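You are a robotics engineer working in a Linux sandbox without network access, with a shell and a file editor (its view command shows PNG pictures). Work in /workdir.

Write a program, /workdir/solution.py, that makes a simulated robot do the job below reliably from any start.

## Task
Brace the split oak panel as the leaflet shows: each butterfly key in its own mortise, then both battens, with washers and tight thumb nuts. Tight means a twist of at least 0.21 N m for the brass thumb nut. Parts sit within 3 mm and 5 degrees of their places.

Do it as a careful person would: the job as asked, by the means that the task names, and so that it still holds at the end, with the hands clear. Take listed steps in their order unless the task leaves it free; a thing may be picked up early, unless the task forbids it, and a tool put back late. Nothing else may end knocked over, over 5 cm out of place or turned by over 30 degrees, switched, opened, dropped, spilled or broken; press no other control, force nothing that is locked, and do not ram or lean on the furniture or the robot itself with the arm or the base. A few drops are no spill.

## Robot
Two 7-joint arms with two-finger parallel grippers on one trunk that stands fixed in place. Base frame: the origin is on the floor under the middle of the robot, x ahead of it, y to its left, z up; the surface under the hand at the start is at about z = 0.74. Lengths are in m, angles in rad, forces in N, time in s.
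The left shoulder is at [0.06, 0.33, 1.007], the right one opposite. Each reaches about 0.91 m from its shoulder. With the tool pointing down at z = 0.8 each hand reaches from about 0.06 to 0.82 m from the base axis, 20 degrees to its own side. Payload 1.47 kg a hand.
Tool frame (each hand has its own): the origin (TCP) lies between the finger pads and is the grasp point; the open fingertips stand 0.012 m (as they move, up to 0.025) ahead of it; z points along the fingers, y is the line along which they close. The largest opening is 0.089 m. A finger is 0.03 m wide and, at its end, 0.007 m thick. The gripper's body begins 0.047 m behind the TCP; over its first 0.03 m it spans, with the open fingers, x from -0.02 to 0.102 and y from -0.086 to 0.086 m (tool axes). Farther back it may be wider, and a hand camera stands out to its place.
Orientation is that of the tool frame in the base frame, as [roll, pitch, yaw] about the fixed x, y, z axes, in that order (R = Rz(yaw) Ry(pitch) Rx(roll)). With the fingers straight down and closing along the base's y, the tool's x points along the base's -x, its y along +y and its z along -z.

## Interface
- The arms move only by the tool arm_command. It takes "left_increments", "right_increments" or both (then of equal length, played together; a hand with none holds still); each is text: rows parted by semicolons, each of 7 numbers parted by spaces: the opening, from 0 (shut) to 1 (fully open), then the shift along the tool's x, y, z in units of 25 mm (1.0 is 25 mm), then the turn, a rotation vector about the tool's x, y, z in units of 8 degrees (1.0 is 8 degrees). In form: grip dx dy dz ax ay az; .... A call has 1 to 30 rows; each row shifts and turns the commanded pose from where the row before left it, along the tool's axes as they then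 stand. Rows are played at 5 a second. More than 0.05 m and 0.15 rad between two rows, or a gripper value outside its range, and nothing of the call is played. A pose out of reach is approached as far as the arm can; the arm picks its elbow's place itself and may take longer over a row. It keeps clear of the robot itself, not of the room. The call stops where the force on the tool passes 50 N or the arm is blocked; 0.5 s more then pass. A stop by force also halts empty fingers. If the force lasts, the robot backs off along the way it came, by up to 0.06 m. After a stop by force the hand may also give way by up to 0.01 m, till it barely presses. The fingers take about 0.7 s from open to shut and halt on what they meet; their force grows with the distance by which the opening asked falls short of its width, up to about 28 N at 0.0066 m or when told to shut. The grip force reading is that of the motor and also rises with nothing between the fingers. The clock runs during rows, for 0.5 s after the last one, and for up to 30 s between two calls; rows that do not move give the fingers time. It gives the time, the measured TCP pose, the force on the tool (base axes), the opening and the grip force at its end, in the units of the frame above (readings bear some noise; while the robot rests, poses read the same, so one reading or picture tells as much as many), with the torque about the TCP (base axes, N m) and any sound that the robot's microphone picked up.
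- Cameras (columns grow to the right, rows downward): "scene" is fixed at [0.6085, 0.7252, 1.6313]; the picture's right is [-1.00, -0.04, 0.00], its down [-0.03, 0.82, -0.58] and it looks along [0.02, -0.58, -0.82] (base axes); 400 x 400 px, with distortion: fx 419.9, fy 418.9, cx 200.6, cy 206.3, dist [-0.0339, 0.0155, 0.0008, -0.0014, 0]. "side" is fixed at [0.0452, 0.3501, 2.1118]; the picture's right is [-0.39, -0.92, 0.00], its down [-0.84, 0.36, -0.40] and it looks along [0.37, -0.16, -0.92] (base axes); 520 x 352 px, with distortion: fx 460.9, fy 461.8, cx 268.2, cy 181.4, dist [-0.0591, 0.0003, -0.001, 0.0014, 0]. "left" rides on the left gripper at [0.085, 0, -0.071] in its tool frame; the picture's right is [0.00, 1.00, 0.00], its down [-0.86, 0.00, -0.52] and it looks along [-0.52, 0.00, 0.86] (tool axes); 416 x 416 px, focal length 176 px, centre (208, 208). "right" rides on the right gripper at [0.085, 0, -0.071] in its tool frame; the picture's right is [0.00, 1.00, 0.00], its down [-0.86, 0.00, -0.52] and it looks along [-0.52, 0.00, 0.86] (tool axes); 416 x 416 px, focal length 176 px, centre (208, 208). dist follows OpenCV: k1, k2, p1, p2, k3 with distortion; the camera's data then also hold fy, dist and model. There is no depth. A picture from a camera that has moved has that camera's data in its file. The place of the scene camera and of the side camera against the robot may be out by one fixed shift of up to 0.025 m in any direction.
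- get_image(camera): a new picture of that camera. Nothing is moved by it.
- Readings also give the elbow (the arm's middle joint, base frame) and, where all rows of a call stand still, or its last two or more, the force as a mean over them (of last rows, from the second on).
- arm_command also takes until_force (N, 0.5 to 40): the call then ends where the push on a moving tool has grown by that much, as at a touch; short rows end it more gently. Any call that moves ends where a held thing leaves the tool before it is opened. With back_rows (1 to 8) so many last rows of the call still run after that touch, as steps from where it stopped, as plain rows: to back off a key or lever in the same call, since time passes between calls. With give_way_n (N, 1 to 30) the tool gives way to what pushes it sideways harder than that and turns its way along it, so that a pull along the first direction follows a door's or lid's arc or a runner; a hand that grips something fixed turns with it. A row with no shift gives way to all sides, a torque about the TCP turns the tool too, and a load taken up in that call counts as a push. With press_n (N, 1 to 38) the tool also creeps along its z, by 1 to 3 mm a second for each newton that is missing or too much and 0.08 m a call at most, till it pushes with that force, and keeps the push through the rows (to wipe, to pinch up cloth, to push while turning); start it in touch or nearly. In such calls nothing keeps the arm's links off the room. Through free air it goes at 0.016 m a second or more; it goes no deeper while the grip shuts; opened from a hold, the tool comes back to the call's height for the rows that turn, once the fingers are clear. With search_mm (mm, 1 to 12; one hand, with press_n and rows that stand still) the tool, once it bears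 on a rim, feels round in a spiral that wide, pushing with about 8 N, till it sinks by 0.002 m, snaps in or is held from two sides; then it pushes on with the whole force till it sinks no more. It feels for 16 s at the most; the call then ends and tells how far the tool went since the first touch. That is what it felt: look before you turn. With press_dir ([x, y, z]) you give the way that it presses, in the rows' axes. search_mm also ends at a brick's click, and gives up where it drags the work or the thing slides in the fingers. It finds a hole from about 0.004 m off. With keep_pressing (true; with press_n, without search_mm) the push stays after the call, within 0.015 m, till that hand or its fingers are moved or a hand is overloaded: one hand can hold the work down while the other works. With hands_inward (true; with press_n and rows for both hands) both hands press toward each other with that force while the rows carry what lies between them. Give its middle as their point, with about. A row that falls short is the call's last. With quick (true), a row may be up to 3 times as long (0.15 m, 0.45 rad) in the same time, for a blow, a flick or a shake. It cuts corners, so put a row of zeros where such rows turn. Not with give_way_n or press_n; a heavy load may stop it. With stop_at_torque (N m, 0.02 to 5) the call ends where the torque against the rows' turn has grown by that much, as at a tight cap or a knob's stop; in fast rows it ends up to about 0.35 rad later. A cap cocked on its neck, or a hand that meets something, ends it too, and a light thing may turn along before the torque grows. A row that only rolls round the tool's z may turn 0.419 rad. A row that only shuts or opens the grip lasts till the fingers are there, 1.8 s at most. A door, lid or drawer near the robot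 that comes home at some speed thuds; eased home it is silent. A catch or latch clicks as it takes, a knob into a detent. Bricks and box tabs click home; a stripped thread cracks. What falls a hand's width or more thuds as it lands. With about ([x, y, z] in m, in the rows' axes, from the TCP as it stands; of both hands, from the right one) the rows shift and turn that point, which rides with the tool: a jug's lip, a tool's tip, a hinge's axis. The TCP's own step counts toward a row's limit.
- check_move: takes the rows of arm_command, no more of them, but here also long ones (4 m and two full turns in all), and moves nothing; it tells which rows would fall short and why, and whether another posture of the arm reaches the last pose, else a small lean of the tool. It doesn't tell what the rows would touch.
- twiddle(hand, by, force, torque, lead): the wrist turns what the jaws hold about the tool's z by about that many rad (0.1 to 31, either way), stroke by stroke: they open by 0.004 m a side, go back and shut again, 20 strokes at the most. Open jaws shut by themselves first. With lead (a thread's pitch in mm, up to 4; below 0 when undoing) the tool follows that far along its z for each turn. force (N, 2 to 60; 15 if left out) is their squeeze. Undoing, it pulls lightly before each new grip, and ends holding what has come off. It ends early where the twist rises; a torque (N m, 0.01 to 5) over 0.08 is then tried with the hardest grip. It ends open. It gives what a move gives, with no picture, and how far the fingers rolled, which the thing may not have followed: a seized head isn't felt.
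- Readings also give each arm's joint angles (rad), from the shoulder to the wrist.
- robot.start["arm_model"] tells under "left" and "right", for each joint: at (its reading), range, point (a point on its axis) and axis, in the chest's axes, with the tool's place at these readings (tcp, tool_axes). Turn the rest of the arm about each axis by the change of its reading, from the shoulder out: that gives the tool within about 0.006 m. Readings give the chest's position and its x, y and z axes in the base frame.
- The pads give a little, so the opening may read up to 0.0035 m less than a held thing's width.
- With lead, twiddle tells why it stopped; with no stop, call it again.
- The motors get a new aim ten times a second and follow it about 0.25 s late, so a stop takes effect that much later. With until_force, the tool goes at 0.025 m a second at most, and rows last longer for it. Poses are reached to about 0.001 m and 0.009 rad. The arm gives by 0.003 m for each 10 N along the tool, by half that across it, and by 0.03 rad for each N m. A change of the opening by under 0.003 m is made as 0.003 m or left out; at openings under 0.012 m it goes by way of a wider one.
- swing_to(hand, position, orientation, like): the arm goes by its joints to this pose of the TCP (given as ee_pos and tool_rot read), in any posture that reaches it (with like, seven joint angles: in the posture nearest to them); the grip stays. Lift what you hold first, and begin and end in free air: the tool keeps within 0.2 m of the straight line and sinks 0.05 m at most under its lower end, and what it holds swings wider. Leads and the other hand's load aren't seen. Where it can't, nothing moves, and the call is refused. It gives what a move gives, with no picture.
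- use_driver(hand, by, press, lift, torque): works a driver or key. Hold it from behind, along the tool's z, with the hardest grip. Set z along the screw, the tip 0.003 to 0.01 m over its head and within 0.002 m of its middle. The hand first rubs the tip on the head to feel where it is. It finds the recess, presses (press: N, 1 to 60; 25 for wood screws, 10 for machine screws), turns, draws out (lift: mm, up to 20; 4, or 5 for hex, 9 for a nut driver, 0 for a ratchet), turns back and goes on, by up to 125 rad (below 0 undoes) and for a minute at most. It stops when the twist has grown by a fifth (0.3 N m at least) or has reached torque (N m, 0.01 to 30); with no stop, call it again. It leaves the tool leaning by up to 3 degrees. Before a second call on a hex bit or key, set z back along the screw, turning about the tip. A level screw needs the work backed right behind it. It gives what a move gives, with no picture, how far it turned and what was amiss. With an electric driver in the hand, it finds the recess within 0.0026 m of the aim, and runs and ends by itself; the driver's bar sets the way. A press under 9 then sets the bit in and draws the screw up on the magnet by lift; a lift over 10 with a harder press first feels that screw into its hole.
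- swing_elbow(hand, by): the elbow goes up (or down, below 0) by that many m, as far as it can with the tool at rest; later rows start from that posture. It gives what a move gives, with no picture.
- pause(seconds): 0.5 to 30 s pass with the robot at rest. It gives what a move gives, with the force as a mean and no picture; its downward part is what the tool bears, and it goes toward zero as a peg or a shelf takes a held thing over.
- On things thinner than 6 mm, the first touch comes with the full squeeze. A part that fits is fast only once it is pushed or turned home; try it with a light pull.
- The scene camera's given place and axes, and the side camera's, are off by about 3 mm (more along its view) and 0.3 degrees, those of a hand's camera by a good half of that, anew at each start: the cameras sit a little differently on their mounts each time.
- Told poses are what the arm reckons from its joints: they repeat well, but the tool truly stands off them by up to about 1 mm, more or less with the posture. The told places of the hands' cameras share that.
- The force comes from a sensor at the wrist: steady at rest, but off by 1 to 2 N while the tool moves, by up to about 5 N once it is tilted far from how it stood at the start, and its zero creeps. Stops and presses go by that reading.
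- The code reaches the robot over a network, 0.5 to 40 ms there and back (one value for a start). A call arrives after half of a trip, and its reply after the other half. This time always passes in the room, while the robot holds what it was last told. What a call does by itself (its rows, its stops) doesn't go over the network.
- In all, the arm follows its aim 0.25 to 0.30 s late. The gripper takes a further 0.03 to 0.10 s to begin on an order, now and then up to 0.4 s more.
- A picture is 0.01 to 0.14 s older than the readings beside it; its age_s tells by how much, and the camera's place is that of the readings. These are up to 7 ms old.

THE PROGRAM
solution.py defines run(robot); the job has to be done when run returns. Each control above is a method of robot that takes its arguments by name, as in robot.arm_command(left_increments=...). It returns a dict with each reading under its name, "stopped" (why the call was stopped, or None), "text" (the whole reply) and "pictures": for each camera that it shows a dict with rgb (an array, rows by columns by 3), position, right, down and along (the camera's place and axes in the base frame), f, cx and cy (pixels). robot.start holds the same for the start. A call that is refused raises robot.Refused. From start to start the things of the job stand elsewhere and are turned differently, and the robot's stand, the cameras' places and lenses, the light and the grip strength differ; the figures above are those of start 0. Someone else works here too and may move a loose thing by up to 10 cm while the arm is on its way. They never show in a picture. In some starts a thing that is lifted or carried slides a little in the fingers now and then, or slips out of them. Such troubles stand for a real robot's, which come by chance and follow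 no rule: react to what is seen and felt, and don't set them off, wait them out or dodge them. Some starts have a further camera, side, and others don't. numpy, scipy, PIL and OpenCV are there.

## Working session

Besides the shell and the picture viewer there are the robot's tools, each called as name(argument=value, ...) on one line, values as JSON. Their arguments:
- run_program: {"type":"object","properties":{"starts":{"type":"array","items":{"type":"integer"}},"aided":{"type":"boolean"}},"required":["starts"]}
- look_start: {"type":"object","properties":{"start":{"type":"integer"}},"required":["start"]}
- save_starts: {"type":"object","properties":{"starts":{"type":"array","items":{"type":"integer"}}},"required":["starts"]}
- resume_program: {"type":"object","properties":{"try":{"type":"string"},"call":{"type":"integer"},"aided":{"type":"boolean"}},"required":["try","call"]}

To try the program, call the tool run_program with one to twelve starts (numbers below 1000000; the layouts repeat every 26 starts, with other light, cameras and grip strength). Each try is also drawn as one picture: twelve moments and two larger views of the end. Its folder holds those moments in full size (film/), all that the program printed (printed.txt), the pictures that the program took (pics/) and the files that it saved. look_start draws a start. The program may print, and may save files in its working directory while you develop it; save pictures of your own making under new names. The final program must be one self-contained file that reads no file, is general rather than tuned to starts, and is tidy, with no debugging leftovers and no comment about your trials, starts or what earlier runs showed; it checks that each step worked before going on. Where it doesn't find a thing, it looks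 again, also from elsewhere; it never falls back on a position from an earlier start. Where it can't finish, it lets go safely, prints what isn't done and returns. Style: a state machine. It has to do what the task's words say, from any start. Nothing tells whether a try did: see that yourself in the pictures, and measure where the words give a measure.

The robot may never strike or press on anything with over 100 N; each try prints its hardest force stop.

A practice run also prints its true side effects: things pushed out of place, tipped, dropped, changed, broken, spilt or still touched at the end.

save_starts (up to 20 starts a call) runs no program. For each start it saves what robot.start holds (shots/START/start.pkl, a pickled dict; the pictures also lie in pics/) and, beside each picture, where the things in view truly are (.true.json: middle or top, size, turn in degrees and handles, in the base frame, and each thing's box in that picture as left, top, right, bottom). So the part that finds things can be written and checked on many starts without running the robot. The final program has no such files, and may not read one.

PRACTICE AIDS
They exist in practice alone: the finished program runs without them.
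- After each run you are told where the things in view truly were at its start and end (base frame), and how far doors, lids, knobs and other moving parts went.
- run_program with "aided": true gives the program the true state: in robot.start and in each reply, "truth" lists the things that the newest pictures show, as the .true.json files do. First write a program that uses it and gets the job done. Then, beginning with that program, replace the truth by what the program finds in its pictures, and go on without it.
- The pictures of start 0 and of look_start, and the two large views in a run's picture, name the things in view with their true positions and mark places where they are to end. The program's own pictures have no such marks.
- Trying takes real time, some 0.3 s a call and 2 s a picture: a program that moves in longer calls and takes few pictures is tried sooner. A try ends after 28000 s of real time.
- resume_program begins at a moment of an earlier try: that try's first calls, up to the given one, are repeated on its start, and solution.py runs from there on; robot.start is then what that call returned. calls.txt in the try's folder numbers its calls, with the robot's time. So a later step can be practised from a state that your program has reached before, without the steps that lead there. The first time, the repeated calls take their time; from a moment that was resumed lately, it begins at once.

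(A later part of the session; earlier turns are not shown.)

```bash
cd /workdir; cat src/a_head.py src/b_view.py
```

```text
"""Brace the split oak panel: butterfly keys, battens, washers, thumb nuts.

Lengths are in metres and angles in radians. A pose is a 4 x 4 matrix. A part's own frame has
its origin in the middle of the part's underside, z up and x along its length.
"""
import copy
import math
from dataclasses import dataclass, replace
from enum import Enum, auto
from functools import cached_property, lru_cache
from itertools import islice, pairwise, product

import cv2
import numpy as np
from scipy.ndimage import gaussian_filter
from scipy.spatial.transform import Rotation

# --------------------------------------------------------------------------- the kit

TABLE_Z = 0.74
PANEL_SIZE = (0.200, 0.340)         # across and along the split
PANEL_HEIGHT = 0.030                # its top over the table
CRADLE_MARGIN = 0.013               # the mat and the corner blocks round the panel
MAT_HEIGHT, BLOCK_HEIGHT, BLOCK_LENGTH = 0.004, 0.015, 0.047
STUD_HEIGHT = 0.038
STUD_X, STUD_Y = 0.068, 0.085
MORTISE_DEPTH = 0.009
MORTISE_PLAY = np.array([0.0010, 0.0013, 0.0010])
NUT_LEAD_IN = 0.006                 # a nut slides this far down its stud before the thread takes
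THREAD_PITCH_MM = 1.0
TIGHT = 0.21                        # N m
LEAFLET_WIDTH, LEAFLET_DEPTH, LEAFLET_HEIGHT = 0.418, 0.20, 0.27
LEAFLET_LEAN = 0.152                # its ridge stands this far behind its front edge


@dataclass(frozen=True)
class Shape:
    name: str
    kind: str
    length: float
    width: float
    height: float
    bevel: float
    waist: float = 0.0
    bore: float = 0.0
    collar: float = 0.0             # the height of the narrow neck under a nut's head

    @property
    def round(self):
        return self.kind in ("washer", "nut")

    @property
    def middle(self):
        return np.array([0.0, 0.0, self.height / 2])


KEYS = (Shape("extra large key", "key", 0.075, 0.0305, 0.022, 0.0012, waist=0.0128),
        Shape("medium key", "key", 0.053, 0.0240, 0.022, 0.0012, waist=0.0106),
        Shape("large key", "key", 0.064, 0.0273, 0.022, 0.0012, waist=0.0117),
        Shape("small key", "key", 0.042, 0.0207, 0.022, 0.0012, waist=0.0091))
MORTISE_Y = dict(zip(KEYS, (-0.138, -0.030, 0.028, 0.138)))
BATTEN = Shape("batten", "batten", 0.190, 0.026, 0.018, 0.0008, bore=0.0075)
WASHER = Shape("washer", "washer", 0.024, 0.024, 0.008, 0.0006, bore=0.007)
NUT = Shape("thumb nut", "nut", 0.028, 0.028, 0.016, 0.0010, bore=0.006, collar=0.0045)
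COLLAR_WIDTH = 0.0185


# --------------------------------------------------------------------------- geometry

UP = np.array([0.0, 0.0, 1.0])


def pose(position=(0.0, 0.0, 0.0), turn=(0.0, 0.0, 0.0)):
    result = np.eye(4)
    result[:3, :3] = cv2.Rodrigues(np.array(turn, float))[0]
    result[:3, 3] = position
    return result


def flat(x, y, z, yaw=0.0):
    return pose((x, y, z), (0.0, 0.0, yaw))


def raised(frame, by):
    return flat(0.0, 0.0, by) @ frame


def apply(frame, points):
    return points @ frame[:3, :3].T + frame[:3, 3]


def heading(frame):
    return math.atan2(frame[1, 0], frame[0, 0])


def wrap(angle, period=2 * math.pi):
    return (angle + period / 2) % period - period / 2


def unit(vectors):
    return vectors / (np.linalg.norm(vectors, axis=-1, keepdims=True) + 1e-12)


def angle_between(a, b):
    return math.atan2(np.linalg.norm(np.cross(a, b)), np.dot(a, b))


def distance(a, b):
    """How far apart two points are as seen from above."""
    return math.hypot(a[0] - b[0], a[1] - b[1])


def ramp(values, low, high):
    return np.clip((values - low) / (high - low), 0.0, 1.0)


def at_height(points, z):
    return np.column_stack([points, np.full(len(points), z)])


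def rectangle(length, width):
    return np.array([[-1, -1], [1, -1], [1, 1], [-1, 1]]) * [length / 2, width / 2]


def bow_tie(length, width, waist):
    return np.array([[-length, -width], [0, -waist], [length, -width],
                     [length, width], [0, waist], [-length, width]]) / 2


def circle(diameter, corners=32):
    angles = np.arange(corners) * 2 * math.pi / corners
    return np.column_stack([np.cos(angles), np.sin(angles)]) * diameter / 2


def outline(shape):
    """The part's outline from above, counter-clockwise."""
    if shape.round:
        return circle(shape.length)
    if shape.kind == "key":
        return bow_tie(shape.length, shape.width, shape.waist)
    return rectangle(shape.length, shape.width)


def bores(shape):
    """The middles of the part's holes."""
    return {"key": [], "batten": [(-STUD_X, 0.0), (STUD_X, 0.0)]}.get(shape.kind, [(0.0, 0.0)])


def mortise(key):
    return bow_tie(*(np.array([key.length, key.width, key.waist]) + MORTISE_PLAY)) + [0.0, MORTISE_Y[key]]


def along_edges(polygon, z, spacing, margin=0.0):
    """Points on a polygon's sides, and the side's outward normal at each."""
    points, normals = [], []
    for a, b in zip(polygon, np.roll(polygon, -1, axis=0)):
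        length = np.linalg.norm(b - a)
        count = max(1, round((length - 2 * margin) / spacing))
        shares = (margin + (np.arange(count) + 0.5) / count * (length - 2 * margin)) / length
        points.append(a + shares[:, None] * (b - a))
        normals.append(np.tile([b[1] - a[1], a[0] - b[0]], (count, 1)) / length)
    return at_height(np.concatenate(points), z), at_height(np.concatenate(normals), 0.0)


def box_corners(x, y, z):
    return np.array([[a, b, c] for a in x for b in y for c in z])


# --------------------------------------------------------------------------- the robot's build

SHOULDER = {"left": np.array([0.06, 0.33, 1.007]), "right": np.array([0.06, -0.33, 1.007])}
SIDE = {"left": 1, "right": -1}
UPPER_ARM, FOREARM, FOREARM_KINK = 0.298, 0.351, 0.222      # the forearm's axis dips under its line by this angle
WRIST_BACK, WRIST_OFFSET = 0.247, 0.076     # the wrist's centre behind the TCP and beside its axis
WRIST_NEAREST, WRIST_REACH = 0.21, 0.632    # from the shoulder, short of a folded and of a stretched arm
LEAST_BEND = 0.35                           # a straighter wrist is apt to flip over
MAX_OPENING = 0.089
FINGER_HALF_WIDTH = 0.0155
FINGER_PIECES = (((0.000, 0.007), (0.017, 0.008)),      # at both ends: how far behind the tip, and how thick
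                 ((0.017, 0.012), (0.045, 0.018)),
                 ((0.045, 0.018), (0.070, 0.044)))


def fingertip(opening):
    """How far the fingertips stand ahead of the TCP: they swing on 55 mm links."""
    sine = (opening / 2 - 0.0085) / 0.055
    return 0.0254 - 0.055 * (1 - math.sqrt(1 - sine * sine))


def finger_blocks(opening):
    """Convex pieces of both fingers and their links, as corner points in the tool frame."""
    tip, inner = fingertip(opening), opening / 2
    width = (-FINGER_HALF_WIDTH, FINGER_HALF_WIDTH)
    return [np.vstack([box_corners(width, (side * inner, side * (inner + thickness)), (tip - back,))
                       for back, thickness in piece]) for side in (-1, 1) for piece in FINGER_PIECES]


BODY_BLOCKS = [box_corners((-0.028, 0.035), (-0.046, 0.046), (-0.047, -0.085)),     # palm
               box_corners((-0.060, 0.045), (-0.050, 0.050), (-0.085, -0.300)),     # wrist
               box_corners((0.060, 0.115), (-0.022, 0.022), (-0.047, -0.100))]      # camera
# --------------------------------------------------------------------------- pictures

CAMERA_MOUNT = np.array([[0.0, -0.8558, -0.5173, 0.085],      # a hand camera in its tool frame
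                         [1.0, 0.0, 0.0, 0.0],
                         [0.0, -0.5173, 0.8558, -0.071],
                         [0.0, 0.0, 0.0, 1.0]])
GRIPPER_BODY_ROW = 340      # below this row a hand camera sees only its own gripper
TINTS = np.array([[1 / 3, 1, 0.5], [1 / 3, -1, 0.5], [1 / 3, 0, -1]], np.float32)  # light, red, yellow


class View:
    """A picture from a hand camera, with the tool's pose at that moment."""

    def __init__(self, picture, tool, opening, mount=CAMERA_MOUNT, cast=0.0):
        self.rgb = np.asarray(picture["rgb"], np.float32)
        self.focal = picture["f"]
        self.centre = np.array([picture["cx"], picture["cy"]]) - 0.5
        self.tool, self.opening, self.mount = tool, opening, mount
        self.cast = cast        # the tint that the oak has in this camera
        self.tint = np.log(cv2.GaussianBlur(self.rgb, (0, 0), 0.6) + 6.0) @ TINTS
        self.clear = np.zeros(self.rgb.shape[:2], np.uint8)
        self.clear[2:GRIPPER_BODY_ROW, 2:-2] = 1
        for block in finger_blocks(opening):
            self.hide(apply(tool, block))

    @property
    def camera(self):
        return self.tool @ self.mount

    @cached_property
    def ground(self):
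        """The prevailing tint round each pixel. Hidden pixels go alternately high and low, so they cancel."""
        scale, offset = np.float32([40, 250, 120]), np.float32([0, 100, 90])
        code = np.clip(self.tint * scale + offset, 1, 254).astype(np.uint8)
        rows, columns = np.nonzero(self.clear == 0)
        code[rows, columns] = ((rows + columns) % 2 * 255)[:, None]
        return (cv2.medianBlur(code, 81) + np.float32(0.5) - offset) / scale

    def project(self, points, camera=None):
        camera = self.camera if camera is None else camera
        local = (points - camera[:3, 3]) @ camera[:3, :3]
        return self.centre + self.focal * local[..., :2] / np.maximum(local[..., 2:], 1e-3)

    def hide(self, points):
        """Rule out the pixels covered by a convex thing with these corners."""
        pixels = np.clip(self.project(points), -3000, 3000)
        cv2.fillConvexPoly(self.clear, cv2.convexHull(np.round(pixels).astype(np.int32)), 0)

    def without(self, bodies):
        """The same view with these convex things ruled out."""
        other = copy.copy(self)
        other.clear = self.clear.copy()
        other.__dict__.pop("ground", None)
        for corners in bodies:
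            other.hide(corners)
        return other

    def sample(self, image, pixels, method=cv2.INTER_LINEAR):
        pixels = np.clip(pixels, -9, 9999).astype(np.float32)
        return cv2.remap(image, pixels.reshape(len(pixels), -1, 2), None, method).reshape(
            pixels.shape[:-1] + image.shape[2:])

    def sees(self, points):
        return self.sample(self.clear, self.project(points), cv2.INTER_NEAREST) > 0

    def from_above(self, image, grid, z):
        """An image laid on the level plane z, cell by cell, and which of the cells are in view."""
        pixels = self.project(grid.points(z))
        return self.sample(image, pixels), self.sample(self.clear, pixels, cv2.INTER_NEAREST) > 0


@dataclass(frozen=True)
class Grid:
    """Square cells over the table: rows go along x, columns along y."""
    x: float
    y: float
    rows: int
    columns: int
    cell: float

    @classmethod
    def around(cls, centre, half_x, half_y, cell):
        return cls(centre[0] - half_x, centre[1] - half_y,
                   round(2 * half_x / cell) + 1, round(2 * half_y / cell) + 1, cell)

    def points(self, z):
        x, y = np.meshgrid(self.x + self.cell * np.arange(self.rows),
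                           self.y + self.cell * np.arange(self.columns), indexing="ij")
        return np.stack([x, y, np.full_like(x, z)], axis=-1)

    def place(self, row, column):
        return np.array([self.x + row * self.cell, self.y + column * self.cell])

    def index(self, points):
        return (points[..., :2] - [self.x, self.y]) / self.cell

    def values(self, image, points):
        rows, columns = np.moveaxis(np.round(self.index(points)).astype(int), -1, 0)
        return image[np.clip(rows, 0, self.rows - 1), np.clip(columns, 0, self.columns - 1)]

    def depths(self, mask):
        """How far inside the mask each cell lies."""
        return cv2.distanceTransform(mask.astype(np.uint8), cv2.DIST_L2, 5) * self.cell

    def paint(self, polygons, value=1.0, image=None):
        image = np.zeros((self.rows, self.columns), np.float32) if image is None else image
        for polygon in polygons:
            corners = np.round(self.index(polygon)[:, ::-1] * 16).astype(np.int32)
            cv2.fillPoly(image, [corners], float(value), shift=4)
        return image


def turned(polygon, yaw):
    return polygon @ flat(0, 0, 0, yaw)[:2, :2].T


# --------------------------------------------------------------------------- fitting edges

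@dataclass
class Edges:
    """Short pieces of a thing's edges in its own frame, each with the normals of the two faces that meet in it."""
    points: np.ndarray
    normals: np.ndarray
    others: np.ndarray
    spacing: float
    creases: np.ndarray = None      # of a solid: whether a piece shows between two faces in view, or as an outline
                                    # without these, every piece shows, and its normal points from light to dark


def find_edges(view, edges, frame, reach):
    """Look across each edge piece, `reach` pixels each way, for the sharpest change of colour.

    Returns the pixels found, the edge normals in the picture and how sharp each change is.
    """
    points = apply(frame, edges.points)
    normals, others = edges.normals @ frame[:3, :3].T, edges.others @ frame[:3, :3].T
    tangents = unit(np.cross(others, normals))
    middle = view.project(points)
    along = view.project(points + tangents * edges.spacing / 2) - middle
    across = unit(along[:, ::-1] * [1, -1])
    across *= np.sign(np.sum(across * (view.project(points + normals * 1e-3) - middle), axis=1))[:, None]
    step, lag = 0.25, 4
    offsets = np.arange(-reach - step * (lag + 1), reach + step * (lag + 1.5), step)
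    pixels = (middle[:, None, None] + offsets[:, None, None] * across[:, None, None]
              + np.linspace(-0.8, 0.8, 5)[:, None] * along[:, None, None])
    profile = np.sqrt(np.maximum(view.sample(view.rgb, pixels, cv2.INTER_CUBIC).mean(axis=2), 1.0))
    change = profile[:, :-2 * lag] - profile[:, 2 * lag:]
    if edges.creases is None:
        sharpness = change @ [0.8, 0.6, -0.2]
    else:
        grey = change.mean(axis=2, keepdims=True)
        sharpness = np.sqrt(3 * grey[..., 0] ** 2 + 6 * np.sum((change - grey) ** 2, axis=2))
    offsets = offsets[lag:-lag]
    best = np.argmax(sharpness[:, 1:-1] * (1 - 0.3 * (offsets[1:-1] / reach) ** 2), axis=1) + 1
    before, peak, after = (sharpness[np.arange(len(best)), best + k] for k in (-1, 0, 1))
    bend = np.minimum(before - 2 * peak + after, -1e-6)
    found = offsets[best] + step * np.clip((before - after) / (2 * bend), -1, 1)
    usable = view.sample(view.clear, middle[:, None] + np.array([-2.0, 0.0, 2.0])[:, None] * across[:, None],
                         cv2.INTER_NEAREST).all(axis=1)
    if edges.creases is not None:
        sight = unit(view.camera[:3, 3] - points)
        usable &= sum(np.sum(sight * faces, axis=1) > 0.12 for faces in (normals, others)) == 1 + edges.creases
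        usable &= np.abs(np.sum(sight * tangents, axis=1)) < 0.9
    return middle + found[:, None] * across, across, np.where(usable, np.maximum(peak, 1e-3), 0.0)


def solve(residuals, values, spread, rounds=4):
    """Robust Gauss-Newton. `residuals` gives pixel errors and their weights; `spread` holds values near 0."""
    for _ in range(rounds):
        errors, weights = residuals(values)
        slopes = np.column_stack([(residuals(values + 1e-5 * axis)[0] - errors) / 1e-5
                                  for axis in np.eye(len(values))])
        scale = max(0.4, 1.5 * np.median(np.abs(errors[weights > 0]))) if np.any(weights > 0) else 1.0
        weights = weights / (1 + (errors / scale) ** 2) ** 2 / scale ** 2
        values = values - np.linalg.solve(slopes.T @ (slopes * weights[:, None]) + np.diag(spread ** -2.0),
                                          slopes.T @ (weights * errors) + values / spread ** 2)
    return values


def edge_weights(sharpness, faint):
    return np.where(sharpness > faint, np.minimum(sharpness / (4 * faint), 1.0), 0.0)


@dataclass
class Fit:
    frame: np.ndarray
    match: float        # the share of the edges in view that lie where the fit puts them
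    seen: float         # the share of the edges that is in view


def fit_pose(views, edges, frame, spread, reaches, faint=0.25, in_hand=False):
    """Move `frame`, within `spread` (shifts and turns in its own axes), till its edges meet the pictures'.

    The frame of a thing `in_hand` is given in the tool's frame.
    """
    def frames(v):
        return [(view.tool if in_hand else np.eye(4)) @ frame @ pose(v[:3], v[3:]) for view in views]

    def residuals(v):
        return np.concatenate([np.sum((view.project(apply(there, edges.points)) - pixels) * across, axis=1)
                               for view, there, (pixels, across, _) in zip(views, frames(v), found)]), weights

    values = np.zeros(6)
    for turn, reach in enumerate((*reaches, 3.0)):
        found = [find_edges(view, edges, there, reach) for view, there in zip(views, frames(values))]
        sharpness = np.concatenate([each[2] for each in found])
        weights = edge_weights(sharpness, faint)
        if turn < len(reaches):
            values = solve(residuals, values, np.array(spread, float))
    good = (np.abs(residuals(values)[0]) < 1.0) & (sharpness > faint)
    return Fit(frame @ pose(values[:3], values[3:]), good.sum() / max(np.sum(sharpness > 0), 1),
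               float(np.mean(sharpness > 0)))
```

```bash
cd /workdir; cat src/c_panel.py src/d_parts.py
```

```text
# --------------------------------------------------------------------------- the panel

def panel_edges(open_mortises):
    """The panel's rim and its empty mortises, in a frame on the middle of its top."""
    points, normals = along_edges(rectangle(*PANEL_SIZE), 0.0, 0.006, margin=0.045)
    for key in open_mortises:
        more, outward = along_edges(mortise(key), 0.0, 0.005, margin=0.002)
        points, normals = np.vstack([points, more]), np.vstack([normals, -outward])
    return Edges(points, normals, np.tile(UP, (len(points), 1)), 0.005)


def studs(panel):
    """A level frame on the top of each stud."""
    return [panel @ flat(sx * STUD_X, sy * STUD_Y, STUD_HEIGHT) for sy in (-1, 1) for sx in (1, -1)]


def find_panel(view):
    """Search a picture for the oak board with its four mortises; its frame, or None."""
    grid = Grid.around((0.60, 0.10), 0.50, 0.70, 0.004)
    z = TABLE_Z + PANEL_HEIGHT
    warmth, seen = view.from_above(view.rgb[..., 0] - view.rgb[..., 2], grid, z)
    low, high = np.percentile(warmth[seen], [40, 98])
    oak = np.where(seen, np.clip((warmth - (low + high) / 2) / (high - low) * 4, -1, 1), 0).astype(np.float32)
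    patch = Grid.around((0, 0), 0.24, 0.24, grid.cell)
    guesses = []
    for yaw in np.radians(np.arange(-90, 90, 3)):
        template = patch.paint([turned(rectangle(*np.add(PANEL_SIZE, 0.07)), yaw)], -1.0)
        patch.paint([turned(rectangle(*PANEL_SIZE), yaw)], 1.0, template)
        patch.paint([turned(mortise(key), yaw) for key in KEYS], -1.0, template)
        _, score, _, (column, row) = cv2.minMaxLoc(cv2.filter2D(oak, -1, template, borderType=cv2.BORDER_CONSTANT))
        guesses.append((score, yaw, *grid.place(row, column)))
    _, yaw, x, y = max(guesses)
    fits = [fit_pose([view], panel_edges(KEYS), flat(x, y, z, yaw + turn), (0.01, 0.01, 0.003, 0.004, 0.004, 0.05),
                     (6, 4, 2.5), faint=0.6) for turn in (0.0, math.pi)]
    best = max(fits, key=lambda fit: fit.match)
    if best.match < 0.8 or best.seen < 0.5:
        return None
    return flat(*best.frame[:3, 3], heading(best.frame))


def calibrate(views, panel, open_mortises):
    """Fit the camera's true mount and the panel's frame to pictures taken at different wrist angles."""
    edges = panel_edges(open_mortises)
    spread = np.array([0.003] * 3 + [0.006] * 3 + [0.01, 0.01, 0.003, 0.05, 1.0])
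    values = np.zeros(11)      # the mount's error, the panel's shift and turn, and how far edges look displaced

    def unpack(v):
        return CAMERA_MOUNT @ pose(v[:3], v[3:6]), panel @ flat(*v[6:10])

    for reach in (7, 4, 2.5):
        mount, frame = unpack(values)
        for view in views:
            view.mount = mount
        found = [find_edges(view, edges, frame, reach) for view in views]
        weights = np.concatenate([edge_weights(sharpness, 0.6) for _, _, sharpness in found])

        def residuals(v):
            mount, frame = unpack(v)
            points = apply(frame, edges.points)
            return np.concatenate([np.sum((view.project(points, view.tool @ mount) - pixels) * across, axis=1)
                                   for view, (pixels, across, _) in zip(views, found)]) + v[10], weights

        values = solve(residuals, values, spread)
    errors = np.abs(residuals(values)[0][weights > 0])
    if len(errors) < 150 or np.median(errors) > 0.6:
        return None
    return unpack(values)


def oak_tint(views, panel):
    points = apply(panel, Grid.around((0, 0), 0.09, 0.16, 0.005).points(0.0).reshape(-1, 3))
    return np.median(np.vstack([view.sample(view.tint, view.project(points))[view.sees(points)] for view in views]),
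                     axis=0)


def panel_corners(panel, margin=0.0):
    rim = rectangle(*np.add(PANEL_SIZE, 2 * margin))
    return apply(panel, np.vstack([at_height(rim, 0.0), at_height(rim, -PANEL_HEIGHT)]))


# --------------------------------------------------------------------------- the leaflet

def leaflet_corners(leaflet):
    """The leaflet stands like a tent; its frame lies mid-way along its front edge, x pointing into it."""
    width = (-LEAFLET_WIDTH / 2, LEAFLET_WIDTH / 2)
    return apply(leaflet, np.vstack([box_corners((0.0, LEAFLET_DEPTH), width, (0.0,)),
                                     box_corners((LEAFLET_LEAN,), width, (LEAFLET_HEIGHT,))]))


def find_leaflet(views, panel):
    """Search for the long white edge where the leaflet meets the table; its frame, or None."""
    grid = Grid.around(panel[:2, 3], 0.5, 0.5, 0.003)
    total, count = 0.0, 0.01
    for view in views:
        light, seen = view.from_above(view.rgb[..., 2], grid, TABLE_Z)
        white = ramp(light / np.percentile(light[seen], 30), 1.8, 2.6)
        total, count = total + np.where(seen, 2 * white - 1, 0), count + seen
    white = (total / count).astype(np.float32)
    patch = Grid.around((0, 0), 0.27, 0.27, grid.cell)
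    guesses = []
    for yaw in np.radians(np.arange(-30, 31)):
        front = patch.paint([turned(rectangle(0.03, LEAFLET_WIDTH + 0.08), yaw)])
        paper = patch.paint([turned(rectangle(0.015, LEAFLET_WIDTH) + [0.0075, 0.0], yaw)])
        template = paper / paper.sum() - front * (1 - paper) / np.sum(front * (1 - paper))
        _, score, _, (column, row) = cv2.minMaxLoc(cv2.filter2D(white, -1, template, borderType=cv2.BORDER_CONSTANT))
        guesses.append((score, yaw, *grid.place(row, column)))
    score, yaw, x, y = max(guesses)
    return flat(x, y, TABLE_Z, yaw) @ flat(-grid.cell, 0.0, 0.0) if score > 1.0 else None
# --------------------------------------------------------------------------- the loose parts

@dataclass(eq=False)
class Part:
    shape: Shape
    frame: np.ndarray
    score: float = 0.0
    inspected: bool = False         # whether its frame comes from a close look from all sides

    @property
    def position(self):
        return apply(self.frame, self.shape.middle)[:2]

    @property
    def tilt(self):
        return angle_between(self.frame[:3, 2], UP)

    def corners(self, grow=0.0):
        """The corners of a convex body round the part."""
        rim = outline(self.shape)
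        rim = rim + grow * np.sign(rim)
        return apply(self.frame, np.vstack([at_height(rim, 0.0), at_height(rim, self.shape.height)]))

    @property
    def footprint(self):
        return cv2.convexHull(np.float32(self.corners()[:, :2]))[:, 0]


def likeness(kind, contrast):
    """How well a tint, taken against the ground round it, suits the top of a part of this kind."""
    light, red, yellow = np.moveaxis(contrast, -1, 0)
    if kind == "key":
        return (ramp(red + 0.3 * light, 0.02, 0.07) * ramp(light, 0.65, 0.45)
                * ramp(red, 0.45, 0.3) * ramp(yellow, 0.5, 0.35))
    if kind == "batten":
        return ramp(light, 0.2, 0.45) * ramp(yellow, 0.5, 0.35) * ramp(yellow, -0.1, 0.0)
    if kind == "washer":
        return ramp(light, 0.35, 0.7) * ramp(yellow, 0.0, -0.08)
    return ramp(yellow + 0.5 * light, 0.3, 0.5) * ramp(yellow, -0.1, 0.03) * ramp(red, 0.45, 0.3)


def evidence(views, kind, grid, z):
    """Blend the views on the plane z: likeness, and the edges' directions as doubled angles."""
    total, weights = np.zeros((grid.rows, grid.columns, 3), np.float32), 0.0
    for view in views:
        tint, seen = view.from_above(view.tint, grid, z)
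        ground, _ = view.from_above(view.ground, grid, z)
        down, across = (cv2.Sobel(tint * np.float32([1, 2, 0.7]), -1, *order, scale=1 / 8)
                        for order in ((0, 1), (1, 0)))
        a, b, c = (np.sum(p * q, axis=2) for p, q in ((down, down), (down, across), (across, across)))
        strength = a + c + (grid.cell * 9) ** 2
        rays = unit(grid.points(z) - view.camera[:3, 3])
        weight = (cv2.erode(seen.astype(np.uint8), None) * rays[..., 2] ** 4).astype(np.float32)[..., None]
        total += weight * np.dstack([likeness(kind, tint - ground), (a - c) / strength, 2 * b / strength])
        weights = weights + weight
    return total / (weights + 0.01)


def template(shape, yaw, cell):
    """What `evidence` shows of a part's top: like inside and unlike round it, with edges between."""
    reach = cell * math.ceil((math.hypot(shape.length, shape.width) / 2 + 0.008) / cell)
    fine = Grid.around((0, 0), reach + cell / 3, reach + cell / 3, cell / 3)
    top = fine.paint([turned(outline(shape), yaw)])
    fine.paint([turned(circle(shape.bore) + middle, yaw) for middle in bores(shape)], 0.0, top)
    solid = top.astype(np.uint8)
    depth = fine.depths(solid) - fine.depths(1 - solid)
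    inside, outside = (depth > 0.001) & (depth < 0.008), (depth < -0.001) & (depth > -0.007)
    down, across = np.gradient(cv2.GaussianBlur(top, (0, 0), 1.5))
    slope = np.hypot(down, across) + 1e-9
    layers = np.dstack([inside / inside.sum() - outside / outside.sum(),
                        (down ** 2 - across ** 2) / slope / slope.sum(), 2 * down * across / slope / slope.sum()])
    return 9 * cv2.resize(layers.astype(np.float32), None, fx=1 / 3, fy=1 / 3, interpolation=cv2.INTER_AREA)


def match(views, shapes, grid, base=TABLE_Z):
    """Where parts of these shapes, all of one kind, may lie on the level `base`: best first, none overlapping."""
    layers = cv2.split(evidence(views, shapes[0].kind, grid, base + shapes[0].height))
    found = []
    for shape in shapes:
        yaws = np.linspace(0, math.pi, 1 if shape.round else round(shape.length / grid.cell), endpoint=False)
        best, best_yaw = np.zeros_like(layers[0]), np.zeros_like(layers[0])
        for yaw in yaws:
            like, *edge = (cv2.filter2D(layer, -1, kernel, borderType=cv2.BORDER_CONSTANT)
                           for layer, kernel in zip(layers, cv2.split(template(shape, yaw, grid.cell))))
            score = np.sqrt(np.maximum(like, 0) * np.maximum(sum(edge), 0))
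            best_yaw[score > best], best = yaw, np.maximum(score, best)
        for row, column in zip(*np.nonzero((best == cv2.dilate(best, np.ones((9, 9)))) & (best > 0.25))):
            found.append(Part(shape, flat(*grid.place(row, column), base, best_yaw[row, column]), best[row, column]))
    kept = []
    for part in sorted(found, key=lambda part: -part.score):
        if not any(overlap(part, other) for other in kept):
            kept.append(part)
    return kept


def overlap(part, other):
    hulls = [each.footprint * 1000 for each in (part, other)]
    return cv2.intersectConvexConvex(*hulls)[0] > 0.15 * min(map(cv2.contourArea, hulls))


@lru_cache(maxsize=None)
def part_edges(shape, spacing=0.003):
    """A part's rims, bores and upright corners. Of a bevel, the middle makes the outline."""
    def ring(diameter):
        return circle(diameter, round(math.pi * diameter / spacing) + 2)

    def add(points, normals, others, crease):
        pieces.append((points, *np.broadcast_arrays(normals, others, points)[:2], np.full(len(points), crease)))

    pieces = []
    body = ring(shape.length) if shape.round else outline(shape)
    rims = [(body, shape.collar, -1, shape.bevel), (body, shape.height, 1, shape.bevel)]
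    rims += [(ring(shape.bore)[::-1] + middle, z, cap, 0.0)
             for middle in bores(shape) for z, cap in ((0.0, -1), (shape.height, 1))]
    for (rim, z, cap, bevel), crease in product(rims, (False, True)):
        margin = 0.002 if bevel and not shape.round else 0.0
        points, normals = along_edges(rim, z - cap * bevel * (1 if crease else 0.5), spacing, margin)
        add(points - normals * bevel * (0 if crease else 0.5), normals, cap * UP, crease)
    if shape.collar:        # its rim shows only from underneath
        points, normals = along_edges(ring(COLLAR_WIDTH), 0.0005, spacing)
        add(points, unit(normals - 0.3 * UP), -UP, True)
    sides = along_edges(body, 0.0, 1.0)[1]
    levels = np.arange(shape.collar + 0.004, shape.height - 0.003, spacing)
    for corner, before, after in zip(body, np.roll(sides, 1, axis=0), sides):
        if np.cross(before, after)[2] > 0:
            add(np.array([[*corner, z] for z in levels]), before, after, False)
    points, normals, others, creases = map(np.concatenate, zip(*pieces))
    return Edges(points, normals, others, spacing * 0.7, creases)


def bore_error(view, frame):
    """How far along a batten in this frame the darkest spot of its top lies from one of its holes."""
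    along = np.arange(-0.085, 0.085, 0.001)
    lines = apply(frame, np.array([[[x, y, BATTEN.height] for y in (-0.007, 0.0, 0.007)] for x in along]))
    left, middle, right = view.sample(view.tint[..., 0], view.project(lines)).T
    darkness = gaussian_filter((np.minimum(left, right) - middle) * view.sees(lines).all(axis=1), 2.0)
    return abs(abs(along[darkness.argmax()]) - STUD_X)


def bare_table(views, panel, grid):
    """For each cell, how surely it shows the bare wood of the table that the panel lies on."""
    around = apply(panel, along_edges(rectangle(*np.add(PANEL_SIZE, 0.14)), -PANEL_HEIGHT, 0.004)[0])
    total, weights = 0.0, 0.02
    for view in views:
        samples = view.sample(view.ground, view.project(around))[view.sees(around)]
        if len(samples) >= 20:
            tint, seen = view.from_above(view.tint, grid, TABLE_Z)
            bare = np.all(np.abs(tint - np.median(samples, axis=0)) < [0.55, 0.06, 0.13], axis=2)
            weight = seen * unit(grid.points(TABLE_Z) - view.camera[:3, 3])[..., 2] ** 4
            total, weights = total + weight * bare, weights + weight
    return cv2.medianBlur(np.float32(np.zeros((grid.rows, grid.columns)) + total / weights), 5)
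```

```bash
cd /workdir; cat src/e_hands.py
```

```text
# --------------------------------------------------------------------------- the arms

FINGERS_DOWN = np.diag([-1.0, 1.0, -1.0, 1.0])
WRIST_TURN_LIMIT = 2.6
REST_POSTURE = [-0.55, -0.38, 0.0, 2.19, 0.0, 1.33, -0.6]       # the elbow up and no joint near a stop
ROW_SHIFT, ROW_TURN = 0.025, math.radians(8)        # the units of a row


class Setback(Exception):
    """A step did not work out; the job looks again and carries on from what it finds."""


def tool_pose(position, yaw, tilt=0.0):
    """Fingers down, the camera's side facing yaw + pi; a tilt about the closing line raises the camera."""
    return flat(*position, yaw) @ FINGERS_DOWN @ pose(turn=(0.0, tilt, 0.0))


def yaw_and_lean(tool):
    """Split an orientation into a turn about the vertical and, after it, a lean about a level axis."""
    axis = np.cross([0.0, 0.0, -1.0], tool[:3, 2])
    lean = unit(axis) * math.atan2(np.linalg.norm(axis), -tool[2, 2])
    return heading(pose(turn=-lean) @ tool @ FINGERS_DOWN), lean


def wrist(hand, tool):
    """The wrist's distance from the shoulder, and the last joint's turn from the middle of its range."""
    x, y, z = (tool[:3, 3] - SHOULDER[hand]) @ tool[:3, :3]
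    return math.hypot(z - WRIST_BACK, math.hypot(x, y) - WRIST_OFFSET), math.atan2(y, x)


def wrist_bend(hand, tool):
    """How far the tool points below the forearm's axis, with the elbow up."""
    way, axis = tool[:3, 3] - SHOULDER[hand], tool[:3, 2]
    centre = way - WRIST_BACK * axis - WRIST_OFFSET * unit(way - (way @ axis) * axis)
    span, outward = np.linalg.norm(centre), math.hypot(*centre[:2])
    cosine = (span ** 2 + FOREARM ** 2 - UPPER_ARM ** 2) / (2 * span * FOREARM)
    dip = math.atan2(-centre[2], outward) + math.acos(min(cosine, 1.0)) + FOREARM_KINK
    return math.asin(np.clip(-math.sin(dip) * (axis[:2] @ centre[:2]) / outward - math.cos(dip) * axis[2], -1, 1))


def strain(hand, tool):
    """Nothing for a pose that suits the arm; else about how far it is from one."""
    span = wrist(hand, tool)[0]
    return (max(span - WRIST_REACH + 0.01, WRIST_NEAREST - span, 0.0)
            + 0.04 * max(LEAST_BEND - wrist_bend(hand, tool), 0.0))


def in_reach(hand, tool, slack=0.0):
    span, turn = wrist(hand, tool)
    return WRIST_NEAREST - 0.04 < span < WRIST_REACH + slack and abs(turn) < WRIST_TURN_LIMIT + 10 * slack


def bearing(hand, point):
    return math.atan2(point[1] - SHOULDER[hand][1], point[0] - SHOULDER[hand][0])


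def between(hand, start, goal, turn, shift):
    """Poses on the straight way from start to goal; the wrist, turned so far at first, goes the way that it can."""
    (yaw0, lean0), (yaw1, lean1) = yaw_and_lean(start), yaw_and_lean(goal)
    expected = wrist(hand, goal)[1] - turn + bearing(hand, goal[:3, 3]) - bearing(hand, start[:3, 3])
    swing = wrap(yaw1 - yaw0)
    if abs(swing) > 0.25:
        swing = expected + wrap(swing - expected)
    way = goal[:3, 3] - start[:3, 3]
    count = max(1, math.ceil(max(np.linalg.norm(way) / shift, math.hypot(swing, np.linalg.norm(lean1 - lean0)) / 0.13)))
    return [pose(start[:3, 3] + way * share, lean0 + (lean1 - lean0) * share) @ flat(0, 0, 0, yaw0 + swing * share)
            @ FINGERS_DOWN for share in np.arange(1, count + 1) / count]


class Hand:
    """One arm with its gripper and camera."""

    def __init__(self, robot, name, readings):
        self.robot, self.name, self.readings = robot, name, readings
        self.grip = min(1.0, self.opening / MAX_OPENING)
        self.mount, self.cast = CAMERA_MOUNT, 0.0
        self.rest = tool_pose(SHOULDER[name] + [0.30, SIDE[name] * 0.21, 0.04], math.pi)
        self.held_width = 0.0
        self.held = None            # the part between the fingers, with its frame in the tool's
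        self.stalled = False        # whether the arm has fallen short of a pose since it was last at rest

    def read(self, what):
        return np.array(self.readings[f"{self.name}_{what}"], float)

    @property
    def tool(self):
        return pose(self.read("ee_pos"), Rotation.from_euler("xyz", self.read("tool_rot")).as_rotvec())

    @property
    def opening(self):
        return float(self.read("grip_width"))

    @property
    def turn(self):
        return SIDE[self.name] * self.read("joint angles")[6]

    @property
    def wound_up(self):
        """As the arm works its elbow drifts sideways and its wrist may flip, which brings joints near their stops."""
        angles = self.read("joint angles")
        return self.stalled or abs(angles[2]) > 1.2 or abs(angles[4]) > 1.5

    @property
    def twist(self):
        return float(self.read("wrist_torque")[2])

    @property
    def holding(self):
        return self.held is not None and abs(self.opening - self.held_width) < 0.003

    def call(self, control, **arguments):
        try:
            reply = getattr(self.robot, control)(**arguments)
        except self.robot.Refused as refusal:
            raise Setback(f"{control} was refused: {refusal}") from refusal
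        self.readings.update(reply)
        return reply

    def look(self):
        picture = self.call("get_image", camera=self.name)["pictures"][self.name]
        return View(picture, self.tool, self.opening, self.mount, self.cast)

    def play(self, steps, **options):
        """Play steps (shift and turn in the tool's axes); why the arm stopped early, or None."""
        for first in range(0, len(steps), 30):
            rows = [[self.grip, *np.divide(step[:3], ROW_SHIFT), *np.divide(step[3:], ROW_TURN)]
                    for step in steps[first:first + 30]]
            text = ";".join(" ".join(f"{value:.5f}" for value in row) for row in rows)
            stopped = self.call("arm_command", **{f"{self.name}_increments": text}, **options)["stopped"]
            if stopped:
                return stopped
        return None

    def way_through(self, goals, shift=0.04):
        """The tool's pose, and those on its way from there through these goals."""
        tools, turn = [self.tool], self.turn
        for goal in goals:
            for tool in between(self.name, tools[-1], goal, turn, shift):
                turn += wrap(wrist(self.name, tool)[1] - turn)
                tools.append(tool)
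        return tools

    def steps_through(self, goals):
        steps = [np.linalg.inv(here) @ there for here, there in pairwise(self.way_through(goals))]
        return [np.r_[step[:3, 3], Rotation.from_matrix(step[:3, :3]).as_rotvec()] for step in steps]

    def miss(self, goal):
        error = np.linalg.inv(self.tool) @ goal
        return np.linalg.norm(error[:3, 3]), Rotation.from_matrix(error[:3, :3]).magnitude()

    def go(self, *goals, opening=None):
        """Move through free air by way of these poses."""
        if opening is not None:
            self.grip = min(1.0, opening / MAX_OPENING)
        stopped = self.play(self.steps_through(goals) + [np.zeros(6)])
        for _ in range(2):
            if not stopped and 0.005 < self.miss(goals[-1])[0] < 0.05:
                stopped = self.play(self.steps_through(goals[-1:]) + [np.zeros(6)])
        gap, angle = self.miss(goals[-1])
        if stopped or gap > 0.008 or angle > 0.05:
            self.stalled |= not stopped
            self.check_hold()
            raise Setback(f"the {self.name} hand did not get where it was sent ({stopped or 'out of reach'})")

    def swing_to_rest(self):
        self.call("swing_to", hand=self.name, position=self.rest[:3, 3].tolist(),
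                  orientation=Rotation.from_matrix(self.rest[:3, :3]).as_euler("xyz").tolist(), like=REST_POSTURE)
        self.stalled = False

    def raise_elbow(self):
        _, lift, swivel, _, _, bend, _ = self.read("joint angles")
        if abs(math.sin(lift) * math.sin(swivel)) > 0.2 and bend > LEAST_BEND:
            self.call("swing_elbow", hand=self.name, by=0.2)

    def settle(self, goal, within=0.0003, tries=4):
        """Go to a pose close by and nudge till the tool stands over it; the joints move in small jumps."""
        self.go(goal)
        for _ in range(tries):
            tool = self.tool
            error, twist = goal[:3, 3] - tool[:3, 3], Rotation.from_matrix(goal[:3, :3] @ tool[:3, :3].T).as_rotvec()
            if np.linalg.norm(error[:2]) < within and abs(error[2]) < 0.001 and abs(twist[2]) < 0.007:
                break
            self.play([0.6 * np.r_[error @ tool[:3, :3], twist @ tool[:3, :3]]])

    def feel(self, rise, force, shift=0.004):
        """Move straight up or down till something pushes back; whether something did."""
        return self.feel_to(raised(self.tool, rise), force, shift)

    def feel_to(self, goal, force, shift=0.004):
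        way = (np.linalg.inv(self.tool) @ goal)[:3, 3]
        count = max(1, math.ceil(np.linalg.norm(way) / shift))
        step = np.r_[way / count, 0.0, 0.0, 0.0]
        touched = self.play([step] * count, until_force=force) is not None
        self.check_hold()
        return touched

    def check_hold(self):
        if self.held and not self.holding:
            raise Setback(f"the {self.held.shape.name} slipped from the {self.name} hand")

    def press(self, force, way=(0.0, 0.0, 0.0), **options):
        """Push straight down with this force, sliding along a way if one is given."""
        axes, count = self.tool[:3, :3], 4 + math.ceil(np.linalg.norm(way) / 0.004)
        return self.play([np.r_[np.divide(way, count) @ axes, np.zeros(3)]] * count, press_n=force,
                         press_dir=[round(float(v), 4) for v in -axes[2]], **options)

    def roll(self, angle, **options):
        """Turn about the tool's own axis, clockwise as seen from above; why the arm stopped early, or None."""
        count = math.ceil(abs(angle) / 0.41)
        return self.play([np.r_[np.zeros(5), angle / count]] * count, **options) if abs(angle) > 0.05 else None

    def twist_up_to(self, twist):
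        """Turn clockwise bit by bit; whether the wrist, at rest, comes to read this twist."""
        for _ in range(40):
            self.play([np.r_[np.zeros(5), 0.015]])
            if self.twist >= twist:
                return True
        return False

    def open_to(self, opening):
        self.grip = min(1.0, opening / MAX_OPENING)
        self.play([np.zeros(6)])


def overhead(hand, spot, height):
    """A pose whose camera looks down on a spot of the table from this height, with the fingers out of the way."""
    above = flat(*SHOULDER[hand][:2], TABLE_Z + height, bearing(hand, spot))
    far, tools = min(distance(spot, SHOULDER[hand]), 0.82), []
    for tilt, outward in ((0.54, 0.0), (0.4, 0.0), (0.27, 0.0), (0.15, 0.0), (0.0, 0.03), (0.0, 0.08), (0.0, 0.13)):
        tool = tool_pose((0.0, 0.0, 0.0), math.pi, tilt)
        tools.append(above @ pose([far + outward, 0.0, 0.0] - (tool @ CAMERA_MOUNT)[:3, 3]) @ tool)
    return min(tools, key=lambda tool: strain(hand, tool))


def close_up(hand, spot, height, turn):
    """A pose that shows a spot slantwise from close by, leaning about it as far as the arm's reach asks."""
    return min((flat(*spot[:2], TABLE_Z + 0.02, bearing(hand, spot)) @ pose(turn=(0.0, -lean, 0.0))
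                @ tool_pose((0.0, 0.0, height - 0.02), math.pi + turn)
                for lean in (0.0, 0.2, -0.2, 0.4, -0.4, 0.6, 0.8)), key=lambda tool: strain(hand, tool))
```

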